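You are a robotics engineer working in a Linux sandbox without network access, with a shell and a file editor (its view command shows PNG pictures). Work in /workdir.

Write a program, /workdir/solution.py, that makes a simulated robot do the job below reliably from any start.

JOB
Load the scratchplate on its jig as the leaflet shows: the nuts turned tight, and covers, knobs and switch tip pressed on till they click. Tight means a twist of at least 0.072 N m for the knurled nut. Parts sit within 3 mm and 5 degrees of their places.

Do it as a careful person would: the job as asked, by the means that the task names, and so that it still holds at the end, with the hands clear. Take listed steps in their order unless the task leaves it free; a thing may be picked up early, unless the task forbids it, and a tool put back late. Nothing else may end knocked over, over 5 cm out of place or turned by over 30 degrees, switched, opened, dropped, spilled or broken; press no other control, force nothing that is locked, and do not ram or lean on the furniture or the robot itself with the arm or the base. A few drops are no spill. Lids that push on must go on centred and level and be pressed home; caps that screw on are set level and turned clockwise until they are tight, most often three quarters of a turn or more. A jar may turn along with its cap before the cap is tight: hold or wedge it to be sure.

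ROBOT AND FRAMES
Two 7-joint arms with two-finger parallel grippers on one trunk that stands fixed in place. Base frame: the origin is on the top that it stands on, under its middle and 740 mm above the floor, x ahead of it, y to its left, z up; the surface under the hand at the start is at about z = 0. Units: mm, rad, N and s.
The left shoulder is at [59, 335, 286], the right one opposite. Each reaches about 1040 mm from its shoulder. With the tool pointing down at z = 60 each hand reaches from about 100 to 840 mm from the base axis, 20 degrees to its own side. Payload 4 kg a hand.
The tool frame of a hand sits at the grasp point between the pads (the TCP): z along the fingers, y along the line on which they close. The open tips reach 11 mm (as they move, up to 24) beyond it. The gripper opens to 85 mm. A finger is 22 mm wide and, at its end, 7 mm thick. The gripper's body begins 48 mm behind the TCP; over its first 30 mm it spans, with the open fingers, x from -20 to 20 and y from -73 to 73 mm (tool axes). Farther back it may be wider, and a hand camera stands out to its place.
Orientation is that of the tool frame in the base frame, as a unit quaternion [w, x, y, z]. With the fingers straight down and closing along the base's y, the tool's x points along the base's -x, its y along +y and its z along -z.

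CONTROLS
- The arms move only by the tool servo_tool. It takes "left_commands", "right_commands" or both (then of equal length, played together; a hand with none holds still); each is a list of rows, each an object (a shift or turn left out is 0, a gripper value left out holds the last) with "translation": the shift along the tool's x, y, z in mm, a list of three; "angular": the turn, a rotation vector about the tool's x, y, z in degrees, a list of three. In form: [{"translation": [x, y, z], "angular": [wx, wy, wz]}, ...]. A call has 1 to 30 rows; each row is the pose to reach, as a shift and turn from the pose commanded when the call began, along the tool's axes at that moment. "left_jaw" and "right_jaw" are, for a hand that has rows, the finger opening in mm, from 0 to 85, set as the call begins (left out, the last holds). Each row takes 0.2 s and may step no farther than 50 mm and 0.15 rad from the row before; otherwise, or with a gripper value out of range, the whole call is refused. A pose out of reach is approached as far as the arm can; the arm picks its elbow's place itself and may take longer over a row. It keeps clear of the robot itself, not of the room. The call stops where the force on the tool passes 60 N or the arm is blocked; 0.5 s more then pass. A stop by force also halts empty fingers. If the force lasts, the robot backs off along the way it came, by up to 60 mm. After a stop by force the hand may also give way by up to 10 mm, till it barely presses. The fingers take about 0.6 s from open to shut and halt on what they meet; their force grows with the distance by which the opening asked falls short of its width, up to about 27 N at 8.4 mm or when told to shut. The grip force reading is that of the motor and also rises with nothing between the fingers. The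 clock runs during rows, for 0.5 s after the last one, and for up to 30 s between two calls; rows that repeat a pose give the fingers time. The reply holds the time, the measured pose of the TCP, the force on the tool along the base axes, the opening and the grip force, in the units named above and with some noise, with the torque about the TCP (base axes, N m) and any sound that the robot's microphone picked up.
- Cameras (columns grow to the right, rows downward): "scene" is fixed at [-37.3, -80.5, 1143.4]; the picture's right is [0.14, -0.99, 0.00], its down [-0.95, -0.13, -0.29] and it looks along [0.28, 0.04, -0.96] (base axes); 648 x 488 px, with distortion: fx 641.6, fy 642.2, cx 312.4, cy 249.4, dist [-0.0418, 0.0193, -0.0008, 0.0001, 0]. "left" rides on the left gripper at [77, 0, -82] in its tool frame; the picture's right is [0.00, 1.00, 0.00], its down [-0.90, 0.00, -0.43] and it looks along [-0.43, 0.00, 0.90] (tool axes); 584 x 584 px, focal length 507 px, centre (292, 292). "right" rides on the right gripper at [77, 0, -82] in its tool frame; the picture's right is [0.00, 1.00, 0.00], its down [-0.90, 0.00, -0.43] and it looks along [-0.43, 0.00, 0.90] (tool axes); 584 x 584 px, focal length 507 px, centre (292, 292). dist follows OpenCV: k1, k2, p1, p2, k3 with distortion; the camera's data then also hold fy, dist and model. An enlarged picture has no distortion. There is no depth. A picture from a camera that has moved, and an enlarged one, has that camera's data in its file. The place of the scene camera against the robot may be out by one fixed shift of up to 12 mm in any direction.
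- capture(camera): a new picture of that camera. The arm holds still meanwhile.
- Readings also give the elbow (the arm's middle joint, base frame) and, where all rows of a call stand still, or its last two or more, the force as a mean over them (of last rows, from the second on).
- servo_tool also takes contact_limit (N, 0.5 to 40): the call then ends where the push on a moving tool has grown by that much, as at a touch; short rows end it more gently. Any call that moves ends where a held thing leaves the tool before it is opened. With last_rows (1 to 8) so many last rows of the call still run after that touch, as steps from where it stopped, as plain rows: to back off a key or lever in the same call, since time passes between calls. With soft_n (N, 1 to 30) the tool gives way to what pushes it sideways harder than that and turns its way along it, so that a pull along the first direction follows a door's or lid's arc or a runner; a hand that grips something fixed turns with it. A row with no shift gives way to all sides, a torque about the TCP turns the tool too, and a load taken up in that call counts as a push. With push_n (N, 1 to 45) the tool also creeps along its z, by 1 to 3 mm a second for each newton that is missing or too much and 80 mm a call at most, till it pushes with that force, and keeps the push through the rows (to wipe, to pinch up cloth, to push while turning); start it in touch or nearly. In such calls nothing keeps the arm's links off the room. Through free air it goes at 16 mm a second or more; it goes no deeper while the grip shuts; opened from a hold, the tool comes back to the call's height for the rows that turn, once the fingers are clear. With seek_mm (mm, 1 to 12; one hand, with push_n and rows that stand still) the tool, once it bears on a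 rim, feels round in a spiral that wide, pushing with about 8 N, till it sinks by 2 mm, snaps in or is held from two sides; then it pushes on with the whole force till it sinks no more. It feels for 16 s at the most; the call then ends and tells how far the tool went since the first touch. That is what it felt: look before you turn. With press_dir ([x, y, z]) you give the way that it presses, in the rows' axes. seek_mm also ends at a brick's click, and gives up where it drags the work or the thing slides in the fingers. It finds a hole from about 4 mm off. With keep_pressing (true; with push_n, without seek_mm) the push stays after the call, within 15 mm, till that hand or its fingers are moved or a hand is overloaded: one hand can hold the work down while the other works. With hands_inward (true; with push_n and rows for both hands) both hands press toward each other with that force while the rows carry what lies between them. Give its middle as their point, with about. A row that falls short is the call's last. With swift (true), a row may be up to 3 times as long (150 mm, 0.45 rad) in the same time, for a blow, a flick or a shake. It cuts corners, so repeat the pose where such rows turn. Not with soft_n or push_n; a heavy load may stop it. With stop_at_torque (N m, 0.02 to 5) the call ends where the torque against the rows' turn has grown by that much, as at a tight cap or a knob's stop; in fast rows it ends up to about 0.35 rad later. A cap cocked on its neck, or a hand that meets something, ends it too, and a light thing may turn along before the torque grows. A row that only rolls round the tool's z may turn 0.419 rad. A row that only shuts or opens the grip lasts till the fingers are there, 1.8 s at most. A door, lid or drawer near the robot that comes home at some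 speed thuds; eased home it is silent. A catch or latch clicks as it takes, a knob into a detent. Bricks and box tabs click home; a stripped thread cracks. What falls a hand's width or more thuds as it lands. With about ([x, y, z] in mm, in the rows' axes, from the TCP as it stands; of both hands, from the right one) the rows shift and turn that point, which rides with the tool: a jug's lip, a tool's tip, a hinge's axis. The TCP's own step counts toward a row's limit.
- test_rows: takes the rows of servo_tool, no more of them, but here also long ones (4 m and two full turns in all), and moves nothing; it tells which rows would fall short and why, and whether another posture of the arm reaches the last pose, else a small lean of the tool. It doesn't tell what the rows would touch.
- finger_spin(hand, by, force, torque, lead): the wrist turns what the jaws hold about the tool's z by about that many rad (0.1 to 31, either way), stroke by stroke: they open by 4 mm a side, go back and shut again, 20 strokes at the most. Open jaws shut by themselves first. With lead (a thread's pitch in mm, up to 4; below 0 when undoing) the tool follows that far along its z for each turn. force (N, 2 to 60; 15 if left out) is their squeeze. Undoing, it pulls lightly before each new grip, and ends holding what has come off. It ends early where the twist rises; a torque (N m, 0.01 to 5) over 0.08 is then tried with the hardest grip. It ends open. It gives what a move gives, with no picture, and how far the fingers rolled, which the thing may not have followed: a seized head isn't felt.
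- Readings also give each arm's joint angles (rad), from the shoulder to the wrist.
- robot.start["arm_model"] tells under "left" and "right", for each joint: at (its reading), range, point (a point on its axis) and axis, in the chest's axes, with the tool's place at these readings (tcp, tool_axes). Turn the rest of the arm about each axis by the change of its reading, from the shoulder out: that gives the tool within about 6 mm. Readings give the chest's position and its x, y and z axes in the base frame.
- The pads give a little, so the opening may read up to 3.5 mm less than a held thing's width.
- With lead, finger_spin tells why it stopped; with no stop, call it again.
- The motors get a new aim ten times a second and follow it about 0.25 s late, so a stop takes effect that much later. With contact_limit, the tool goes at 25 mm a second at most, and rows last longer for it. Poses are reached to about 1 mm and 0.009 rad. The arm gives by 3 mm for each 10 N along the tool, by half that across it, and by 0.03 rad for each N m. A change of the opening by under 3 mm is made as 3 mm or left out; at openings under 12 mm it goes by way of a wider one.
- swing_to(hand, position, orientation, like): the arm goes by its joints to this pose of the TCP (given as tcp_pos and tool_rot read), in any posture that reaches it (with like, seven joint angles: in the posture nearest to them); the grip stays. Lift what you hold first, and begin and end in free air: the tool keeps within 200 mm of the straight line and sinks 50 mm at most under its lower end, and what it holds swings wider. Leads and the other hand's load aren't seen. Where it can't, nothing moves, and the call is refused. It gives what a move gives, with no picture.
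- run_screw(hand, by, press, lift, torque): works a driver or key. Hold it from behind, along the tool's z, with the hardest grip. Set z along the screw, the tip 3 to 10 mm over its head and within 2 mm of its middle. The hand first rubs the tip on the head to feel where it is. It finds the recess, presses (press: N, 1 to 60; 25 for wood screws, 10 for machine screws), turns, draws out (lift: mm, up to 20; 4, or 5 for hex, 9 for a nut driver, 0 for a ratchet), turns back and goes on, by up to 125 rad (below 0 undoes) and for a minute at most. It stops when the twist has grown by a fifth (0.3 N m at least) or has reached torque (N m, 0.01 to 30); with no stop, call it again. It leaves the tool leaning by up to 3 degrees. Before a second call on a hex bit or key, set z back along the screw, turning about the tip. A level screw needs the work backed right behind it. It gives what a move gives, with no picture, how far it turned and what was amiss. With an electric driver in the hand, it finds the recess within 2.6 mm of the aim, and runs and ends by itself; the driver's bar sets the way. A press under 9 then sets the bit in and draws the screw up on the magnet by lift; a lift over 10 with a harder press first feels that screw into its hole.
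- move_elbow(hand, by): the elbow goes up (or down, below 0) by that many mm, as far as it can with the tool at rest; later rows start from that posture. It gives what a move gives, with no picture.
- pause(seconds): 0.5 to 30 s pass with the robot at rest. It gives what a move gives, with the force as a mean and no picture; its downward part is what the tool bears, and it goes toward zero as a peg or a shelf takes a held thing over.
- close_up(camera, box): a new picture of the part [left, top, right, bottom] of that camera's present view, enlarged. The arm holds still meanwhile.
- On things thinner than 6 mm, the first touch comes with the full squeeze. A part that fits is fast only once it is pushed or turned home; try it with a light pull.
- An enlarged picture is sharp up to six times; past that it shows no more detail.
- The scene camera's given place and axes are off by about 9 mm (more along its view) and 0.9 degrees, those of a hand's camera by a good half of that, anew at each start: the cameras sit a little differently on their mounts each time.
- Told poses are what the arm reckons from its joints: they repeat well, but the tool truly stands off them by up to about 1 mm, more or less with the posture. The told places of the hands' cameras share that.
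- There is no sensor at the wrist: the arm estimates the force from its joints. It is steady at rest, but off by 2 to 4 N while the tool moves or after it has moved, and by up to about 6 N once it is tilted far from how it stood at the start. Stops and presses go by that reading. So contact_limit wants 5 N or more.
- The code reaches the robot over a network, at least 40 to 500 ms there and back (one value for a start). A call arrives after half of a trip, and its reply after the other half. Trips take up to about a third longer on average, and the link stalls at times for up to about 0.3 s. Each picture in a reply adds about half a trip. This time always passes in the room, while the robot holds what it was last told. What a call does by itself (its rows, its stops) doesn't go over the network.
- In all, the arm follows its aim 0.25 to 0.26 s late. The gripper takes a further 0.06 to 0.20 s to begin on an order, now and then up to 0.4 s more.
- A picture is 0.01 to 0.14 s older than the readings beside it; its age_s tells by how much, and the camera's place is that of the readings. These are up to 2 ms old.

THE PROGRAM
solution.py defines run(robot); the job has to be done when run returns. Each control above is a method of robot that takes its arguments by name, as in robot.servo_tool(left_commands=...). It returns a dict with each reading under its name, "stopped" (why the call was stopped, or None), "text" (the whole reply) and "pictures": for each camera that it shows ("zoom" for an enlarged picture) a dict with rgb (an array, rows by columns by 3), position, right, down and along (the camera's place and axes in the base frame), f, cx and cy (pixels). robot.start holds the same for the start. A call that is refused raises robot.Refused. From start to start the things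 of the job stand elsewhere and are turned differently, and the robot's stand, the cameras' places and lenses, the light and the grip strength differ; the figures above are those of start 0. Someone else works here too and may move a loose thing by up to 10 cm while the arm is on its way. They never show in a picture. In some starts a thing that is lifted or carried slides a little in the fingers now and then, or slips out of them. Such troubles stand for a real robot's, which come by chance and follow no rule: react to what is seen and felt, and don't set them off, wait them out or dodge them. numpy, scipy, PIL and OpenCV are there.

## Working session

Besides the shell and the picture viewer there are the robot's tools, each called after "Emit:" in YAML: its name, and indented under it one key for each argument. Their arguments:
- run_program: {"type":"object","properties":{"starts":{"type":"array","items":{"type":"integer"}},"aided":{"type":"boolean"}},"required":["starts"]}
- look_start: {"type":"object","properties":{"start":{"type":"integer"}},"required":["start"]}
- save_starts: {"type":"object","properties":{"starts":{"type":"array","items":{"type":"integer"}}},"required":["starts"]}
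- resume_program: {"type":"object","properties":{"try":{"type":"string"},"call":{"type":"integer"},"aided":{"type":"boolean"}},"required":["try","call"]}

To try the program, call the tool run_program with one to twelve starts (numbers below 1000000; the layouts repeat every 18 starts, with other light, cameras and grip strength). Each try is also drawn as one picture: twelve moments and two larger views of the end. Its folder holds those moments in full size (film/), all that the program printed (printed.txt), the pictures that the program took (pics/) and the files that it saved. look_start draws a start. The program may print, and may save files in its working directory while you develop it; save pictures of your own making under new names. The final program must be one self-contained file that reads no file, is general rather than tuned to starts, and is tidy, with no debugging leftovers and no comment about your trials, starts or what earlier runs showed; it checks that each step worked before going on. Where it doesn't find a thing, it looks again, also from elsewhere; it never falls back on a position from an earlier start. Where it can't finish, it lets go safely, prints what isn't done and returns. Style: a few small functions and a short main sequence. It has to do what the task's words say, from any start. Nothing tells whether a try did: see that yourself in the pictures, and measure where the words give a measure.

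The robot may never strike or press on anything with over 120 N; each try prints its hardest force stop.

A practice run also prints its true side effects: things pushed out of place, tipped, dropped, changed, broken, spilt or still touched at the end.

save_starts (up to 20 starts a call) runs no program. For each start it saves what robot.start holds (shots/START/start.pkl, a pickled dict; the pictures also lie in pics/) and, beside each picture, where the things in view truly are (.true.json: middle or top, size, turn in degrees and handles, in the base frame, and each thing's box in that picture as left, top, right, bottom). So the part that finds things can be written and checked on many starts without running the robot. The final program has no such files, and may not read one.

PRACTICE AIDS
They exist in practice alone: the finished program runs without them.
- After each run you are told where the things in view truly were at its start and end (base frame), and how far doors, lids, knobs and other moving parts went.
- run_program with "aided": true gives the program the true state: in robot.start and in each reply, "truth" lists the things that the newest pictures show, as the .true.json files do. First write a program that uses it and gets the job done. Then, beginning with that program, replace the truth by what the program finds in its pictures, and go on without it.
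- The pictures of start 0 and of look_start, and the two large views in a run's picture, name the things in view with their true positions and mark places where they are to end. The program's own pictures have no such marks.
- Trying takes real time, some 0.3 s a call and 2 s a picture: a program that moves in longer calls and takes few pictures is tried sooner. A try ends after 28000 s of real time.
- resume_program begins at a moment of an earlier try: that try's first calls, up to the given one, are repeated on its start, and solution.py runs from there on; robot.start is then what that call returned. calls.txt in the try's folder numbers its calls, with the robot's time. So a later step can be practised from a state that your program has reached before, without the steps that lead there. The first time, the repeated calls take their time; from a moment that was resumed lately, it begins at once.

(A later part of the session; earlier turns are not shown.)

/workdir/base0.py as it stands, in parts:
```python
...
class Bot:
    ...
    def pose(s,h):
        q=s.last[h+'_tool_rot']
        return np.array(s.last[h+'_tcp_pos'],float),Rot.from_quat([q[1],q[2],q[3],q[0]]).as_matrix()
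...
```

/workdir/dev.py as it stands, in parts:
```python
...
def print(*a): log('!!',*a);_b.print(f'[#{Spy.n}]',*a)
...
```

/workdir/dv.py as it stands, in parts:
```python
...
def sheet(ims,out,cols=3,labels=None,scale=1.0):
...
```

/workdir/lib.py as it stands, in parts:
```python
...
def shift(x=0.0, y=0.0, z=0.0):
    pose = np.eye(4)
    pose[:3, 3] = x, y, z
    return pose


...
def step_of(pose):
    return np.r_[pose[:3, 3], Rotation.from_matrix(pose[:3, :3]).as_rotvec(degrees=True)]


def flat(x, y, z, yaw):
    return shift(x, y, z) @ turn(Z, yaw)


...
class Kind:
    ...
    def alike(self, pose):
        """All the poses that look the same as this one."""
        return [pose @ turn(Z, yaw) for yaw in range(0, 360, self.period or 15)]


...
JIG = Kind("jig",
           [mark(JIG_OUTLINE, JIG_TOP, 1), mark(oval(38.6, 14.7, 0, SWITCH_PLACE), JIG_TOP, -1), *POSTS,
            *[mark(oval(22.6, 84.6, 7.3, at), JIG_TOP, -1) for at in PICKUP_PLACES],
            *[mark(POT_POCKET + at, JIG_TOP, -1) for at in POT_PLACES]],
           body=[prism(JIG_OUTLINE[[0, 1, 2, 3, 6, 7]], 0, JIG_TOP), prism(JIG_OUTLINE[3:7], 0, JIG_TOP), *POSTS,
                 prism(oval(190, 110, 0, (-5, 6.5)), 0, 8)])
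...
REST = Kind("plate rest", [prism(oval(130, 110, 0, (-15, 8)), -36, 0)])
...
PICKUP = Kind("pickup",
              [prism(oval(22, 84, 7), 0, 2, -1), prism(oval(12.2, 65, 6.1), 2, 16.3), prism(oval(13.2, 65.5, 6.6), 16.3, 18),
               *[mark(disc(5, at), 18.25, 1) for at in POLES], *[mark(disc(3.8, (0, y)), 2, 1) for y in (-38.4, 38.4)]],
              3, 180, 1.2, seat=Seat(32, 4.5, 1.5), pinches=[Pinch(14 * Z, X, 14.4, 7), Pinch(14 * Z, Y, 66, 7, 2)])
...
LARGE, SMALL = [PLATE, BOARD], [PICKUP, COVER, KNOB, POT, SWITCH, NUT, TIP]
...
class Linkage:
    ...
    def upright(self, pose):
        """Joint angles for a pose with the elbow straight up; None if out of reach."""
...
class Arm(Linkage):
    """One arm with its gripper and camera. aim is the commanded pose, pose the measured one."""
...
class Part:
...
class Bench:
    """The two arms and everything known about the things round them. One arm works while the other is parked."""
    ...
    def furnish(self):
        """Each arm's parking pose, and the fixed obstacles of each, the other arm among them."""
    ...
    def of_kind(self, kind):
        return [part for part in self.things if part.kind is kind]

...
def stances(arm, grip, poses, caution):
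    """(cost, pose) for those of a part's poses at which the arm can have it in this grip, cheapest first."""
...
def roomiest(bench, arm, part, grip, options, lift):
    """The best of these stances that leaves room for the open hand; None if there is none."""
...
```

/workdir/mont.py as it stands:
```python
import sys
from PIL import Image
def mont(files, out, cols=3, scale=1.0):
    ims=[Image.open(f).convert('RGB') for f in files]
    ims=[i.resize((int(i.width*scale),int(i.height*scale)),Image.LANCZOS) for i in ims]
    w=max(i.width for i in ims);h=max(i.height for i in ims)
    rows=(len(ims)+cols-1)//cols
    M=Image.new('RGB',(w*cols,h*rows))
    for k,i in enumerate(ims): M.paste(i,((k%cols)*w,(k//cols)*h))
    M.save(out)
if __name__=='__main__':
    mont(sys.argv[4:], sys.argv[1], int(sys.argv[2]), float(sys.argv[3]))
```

View /workdir/v/a.png

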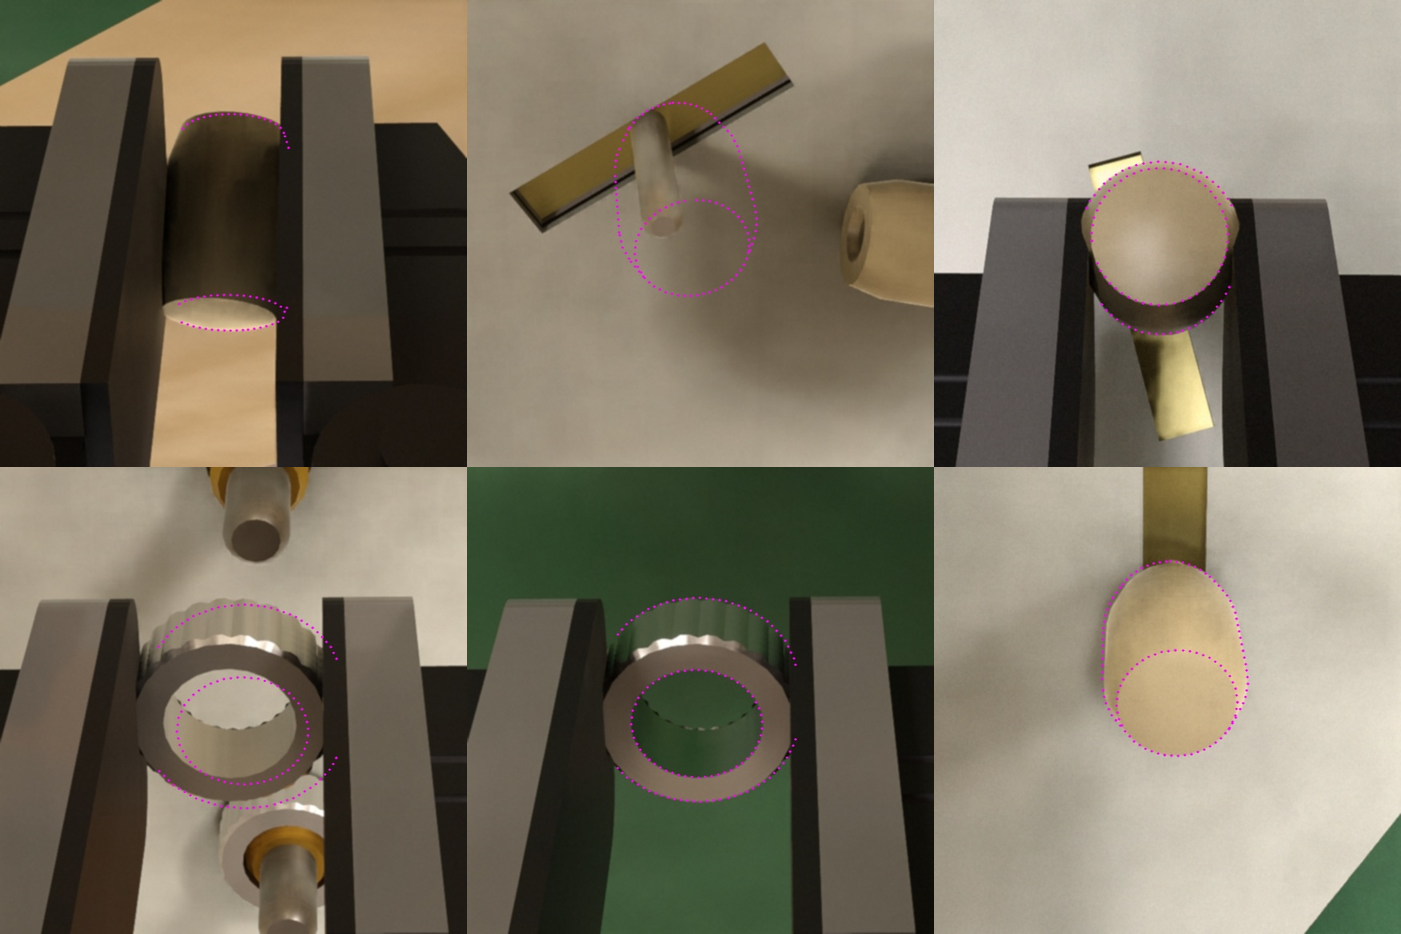

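```bash
cd /workdir && export OMP_NUM_THREADS=1 OPENBLAS_NUM_THREADS=1 && grep SCAN runs/019_start2/trace.txt | tail -1; cat > st.py <<'EOF'
import pickle,glob
from lib import *
import lib
np.set_printoptions(precision=2,suppress=True,linewidth=200)
class R0:
    def __init__(s,start): s.start=start
K={k.name:k for k in LARGE+SMALL+[JIG,REST]}
def load(run,start,call=None):
    S=pickle.load(open(glob.glob(f'runs/{run}_start{start}/states.pkl')[0],'rb'));s=S[max(k for k in S if call is None or k<=call)]
    b=Bench.__new__(Bench);r=R0(pickle.load(open(f'shots/{start%18}/start.pkl','rb')));b.arms=[Arm(r,'left'),Arm(r,'right')]
    b.things=[]
    for n,p,m,pl in s['things']: q=Part(K[n],p,m);q.placed=pl;b.things.append(q)
    b.jig=b.things[0];b.dismissed,b.unreached=[],[];b.leaflets=s['leaflets'];b.furnish()
    for a in b.arms: a.aim=a.pose=b.parking[a];a.angles=a.upright(a.pose)
    return b
EOF
python - <<'EOF'
from st import *
b=load('019',2)
p=[p for p in b.of_kind(PICKUP) if not p.placed][0];print(p.middle,step_of(b.leaflets[1]))
goal=b.jig.pose@shift(8,37,32)
for arm in b.arms:
    for g in PICKUP.grips[:3]:
        pk=stances(arm,g,PICKUP.alike(p.pose),1);pt=stances(arm,g,PICKUP.alike(goal),1.5)
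        print(arm.name,g.width,[round(c,1) for c,_ in pk],[round(c,1) for c,_ in pt],roomiest(b,arm,p,g,pk,0) is not None,roomiest(b,arm,p,g,pt,1.5) is not None)
EOF
ls runs/019_start2/*scan*
```

```text
SCAN 14s jig 2.00 [331. 135.], scratch 1.58 [371. 512.], potenti 1.36 [207. 376.], potenti 1.35 [482. 265.], potenti 1.37 [140. 164.], switch 1.57 [219. 199.], cover 1.61 [469.  -3.], pickup 1.38 [252.  -7.], cover 1.62 [136.  26.], pickup 1.47 [ 295. -121.], switch  1.57 [ 385. -122.], knob 1.35 [453.  72.], nut boa 1.34 [ 371. -240.], nut 1.64 [ 391. -243.], nut 1.61 [ 351. -238.], cover 1.59 [ 314. -333.], nut 1.60 [ 312. -234.], pickup 1.46 [ 231. -229.], knob 1.68 [ 419. -311.], knob 1.68 [ 219. -120.]
[252.25  -7.49   9.13] [-42. 206.   0.   0.   0.   0.]
left 14.4 [np.float64(0.1), np.float64(0.1)] [np.float64(0.0), np.float64(0.6)] False True
left 14.4 [np.float64(0.5), np.float64(0.6)] [np.float64(0.5), np.float64(1.2)] False True
left 14.4 [np.float64(0.3), np.float64(0.3)] [np.float64(0.5), np.float64(0.9)] False True
right 14.4 [np.float64(0.0), np.float64(0.6)] [np.float64(0.0), np.float64(0.3)] False True
right 14.4 [np.float64(0.3), np.float64(1.0)] [np.float64(0.5), np.float64(0.9)] False True
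right 14.4 [np.float64(0.3), np.float64(0.6)] [np.float64(0.5), np.float64(0.7)] False True
runs/019_start2/o0055_scan1.jpg
runs/019_start2/o0055_scan2.jpg
runs/019_start2/o0055_scan3.jpg
runs/019_start2/o0055_scan4.jpg
runs/019_start2/o0055_scan5.jpg
```

```bash
cd /workdir && python mont.py v/a.png 2 0.6 runs/019_start2/o0055_scan[2345].jpg
```

```text
(no output)
```

View /workdir/v/a.png

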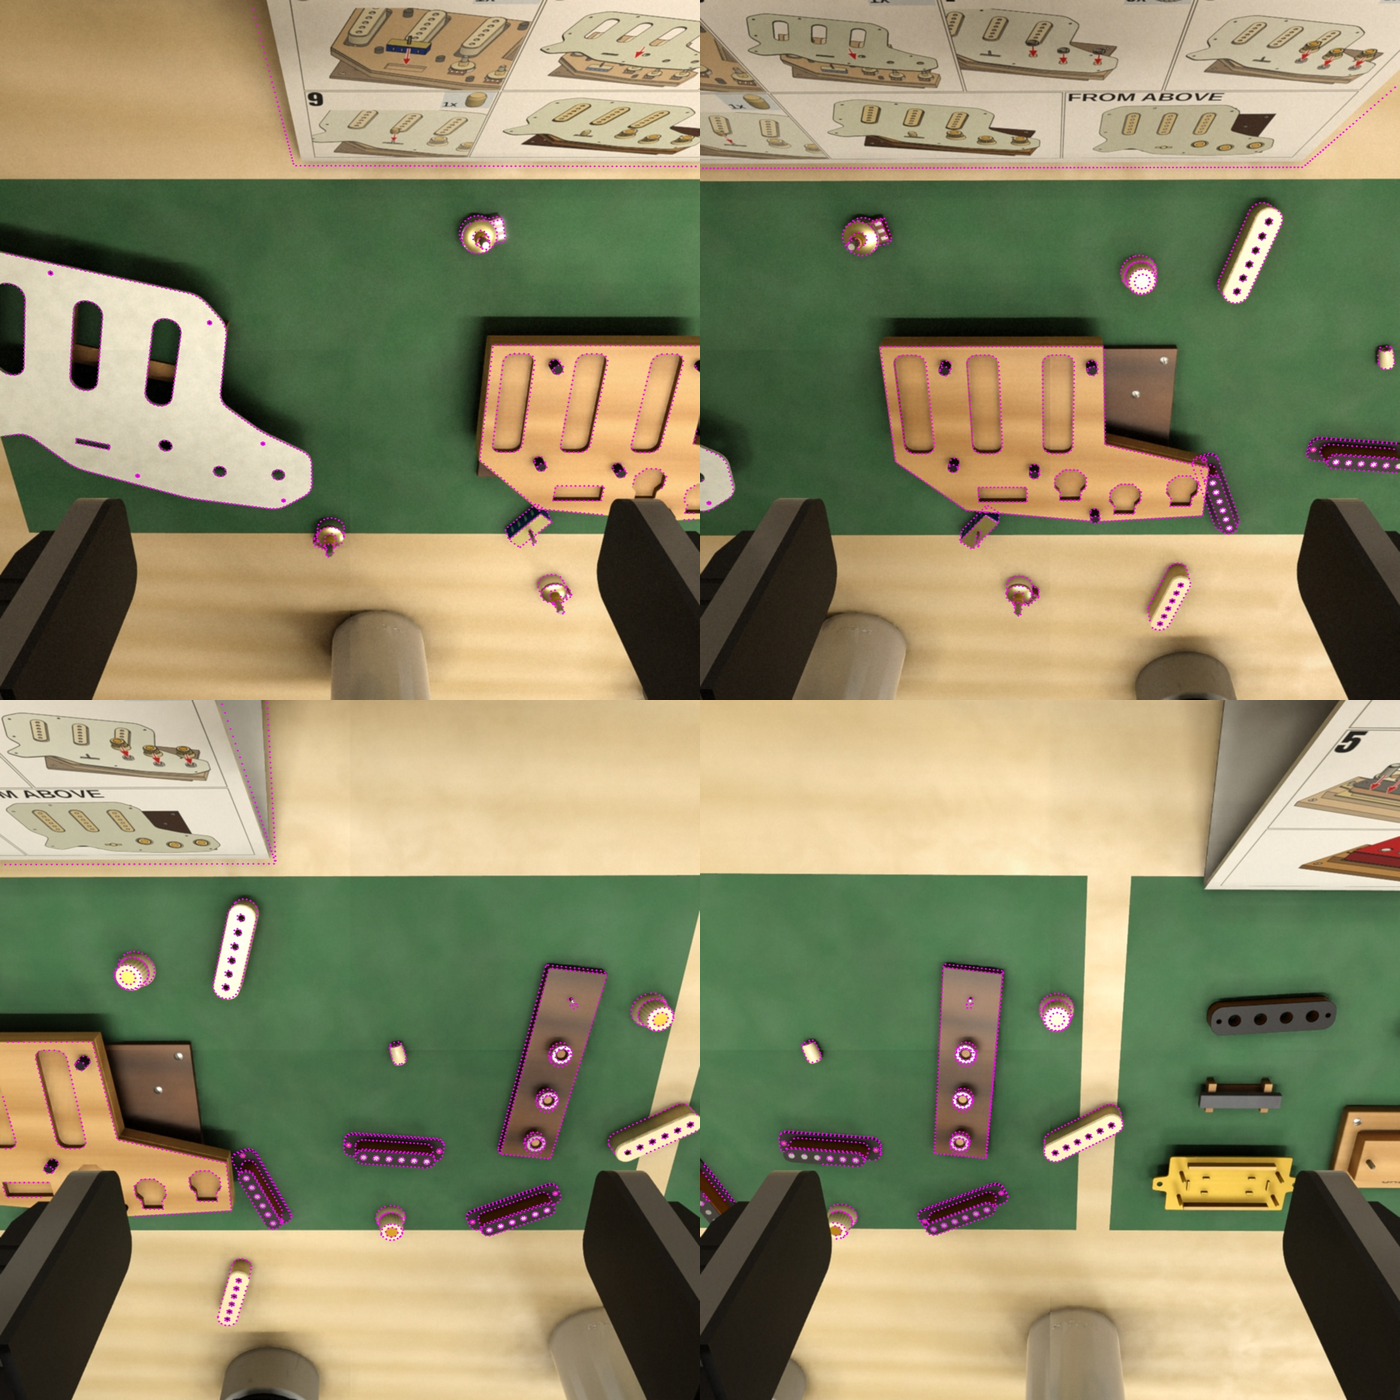

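```bash
cd /workdir && export OMP_NUM_THREADS=1 OPENBLAS_NUM_THREADS=1 && python - <<'EOF'
import dv,pickle,numpy as np
from lib import *
L=dv.load('004');
if isinstance(L,dict): print(L.keys())
ims=[];lab=[]
J=flat(324.55,40.63,0,-89.95)
for k,e in enumerate(L[:9]):
    pic=e['pic'] if isinstance(e,dict) and 'pic' in e else (e[1] if not isinstance(e,dict) else e)
    if k==0: print(type(e), e.keys() if isinstance(e,dict) else len(e))
    print(k,np.round(pic['position']),np.round(pic['along'],2));ims.append(pic['rgb']);lab.append(k)
dv.sheet(ims,'v/a.png',3,lab,.8)
EOF
```

```text
<class 'tuple'> 4Traceback (most recent call last):
  File "<stdin>", line 10, in <module>
TypeError: string indices must be integers, not 'str'
```

View /workdir/v/a.png

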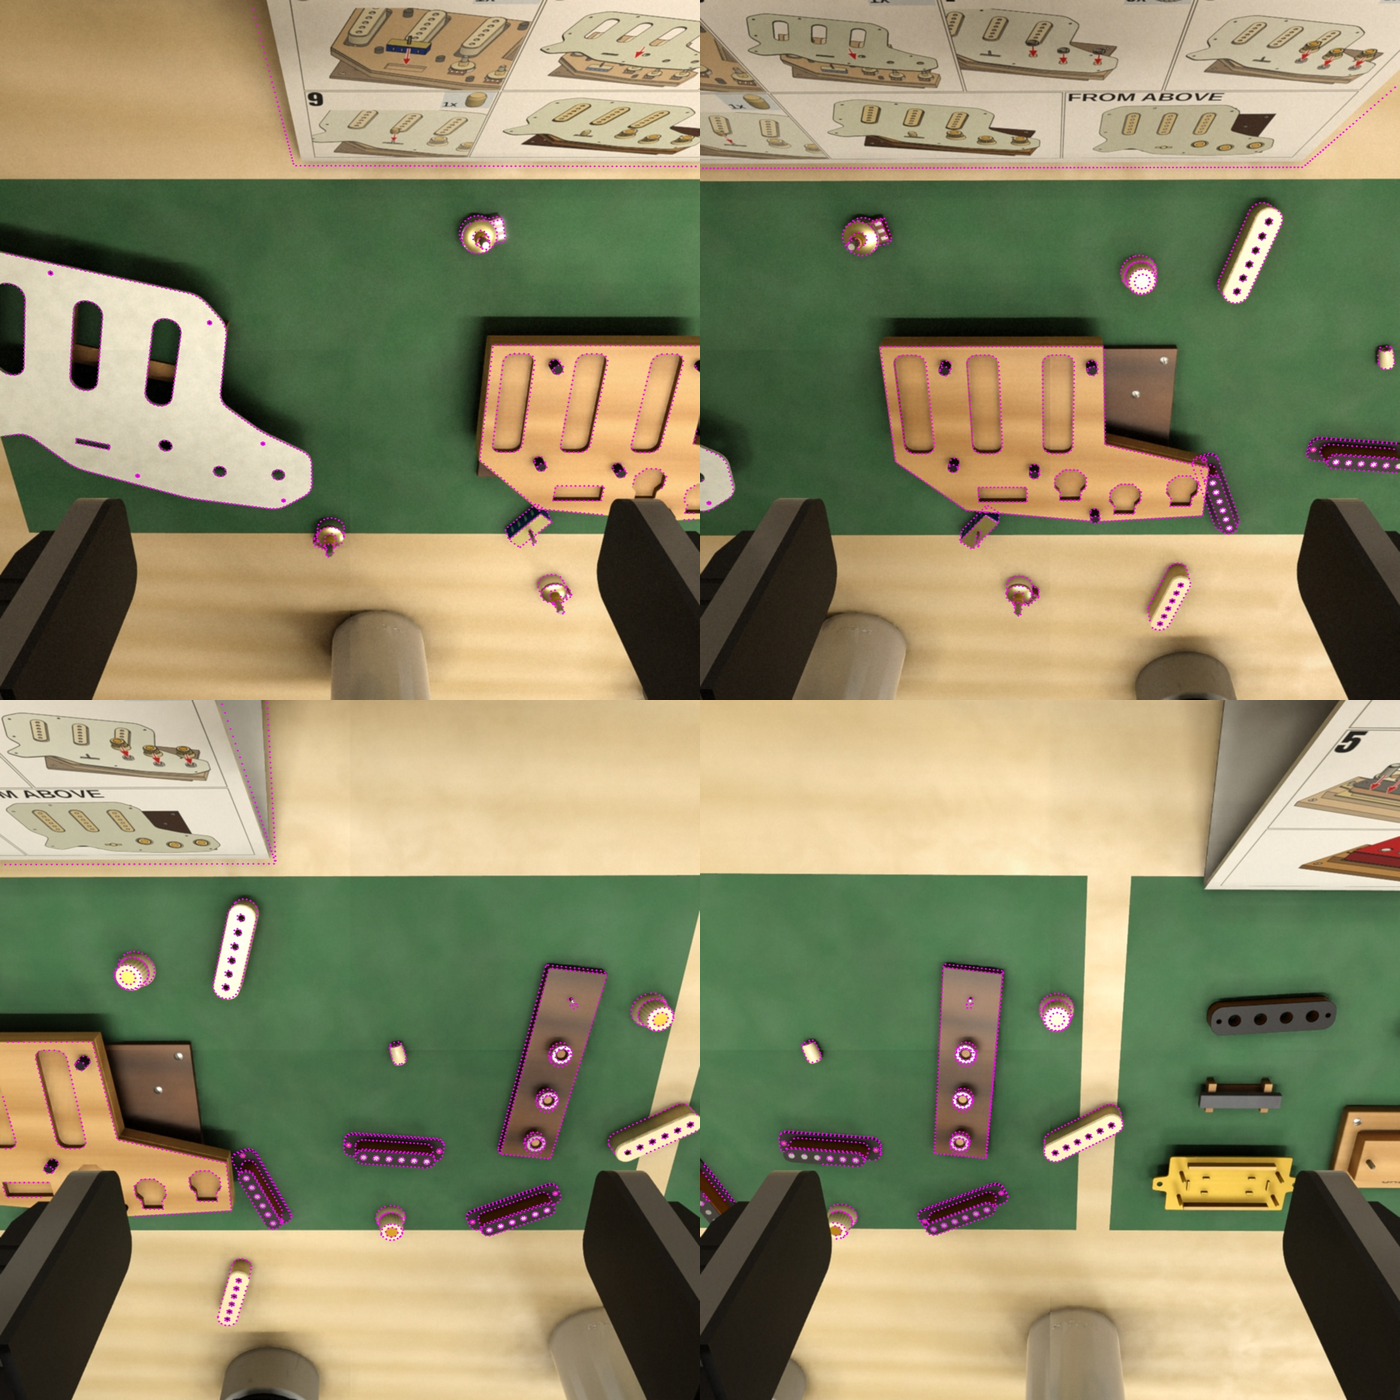

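```bash
cd /workdir && export OMP_NUM_THREADS=1 OPENBLAS_NUM_THREADS=1 && python - <<'EOF'
import dv,pickle,numpy as np
from lib import *
L=dv.load('004');print([type(x) for x in L[0]])
ims=[];lab=[]
for k,e in enumerate(L[:9]):
    pic=[x for x in e if isinstance(x,dict) and 'rgb' in x][0]
    print(k,np.round(pic['position']),np.round(pic['along'],2));ims.append(pic['rgb']);lab.append(k)
dv.sheet(ims,'v/b.png',3,lab,.75)
EOF
```

```text
[<class 'str'>, <class 'str'>, <class 'dict'>, <class 'dict'>]
0 [323.  41. 355.] [ 0.01 -0.   -1.  ]
1 [324.  44. 325.] [ 0.   -0.01 -1.  ]
2 [327. 161. 278.] [-0.   -0.43 -0.9 ]
3 [241. 125. 278.] [ 0.31 -0.3  -0.9 ]
4 [451.  40. 286.] [-0.43  0.   -0.9 ]
5 [410. -44. 278.] [-0.31  0.3  -0.9 ]
6 [326. -81. 277.] [ 0.    0.43 -0.9 ]
7 [328.  42. 324.] [-0.01 -0.   -1.  ]
8 [113.  77. 203.] [ 0.76 -0.13 -0.64]
```

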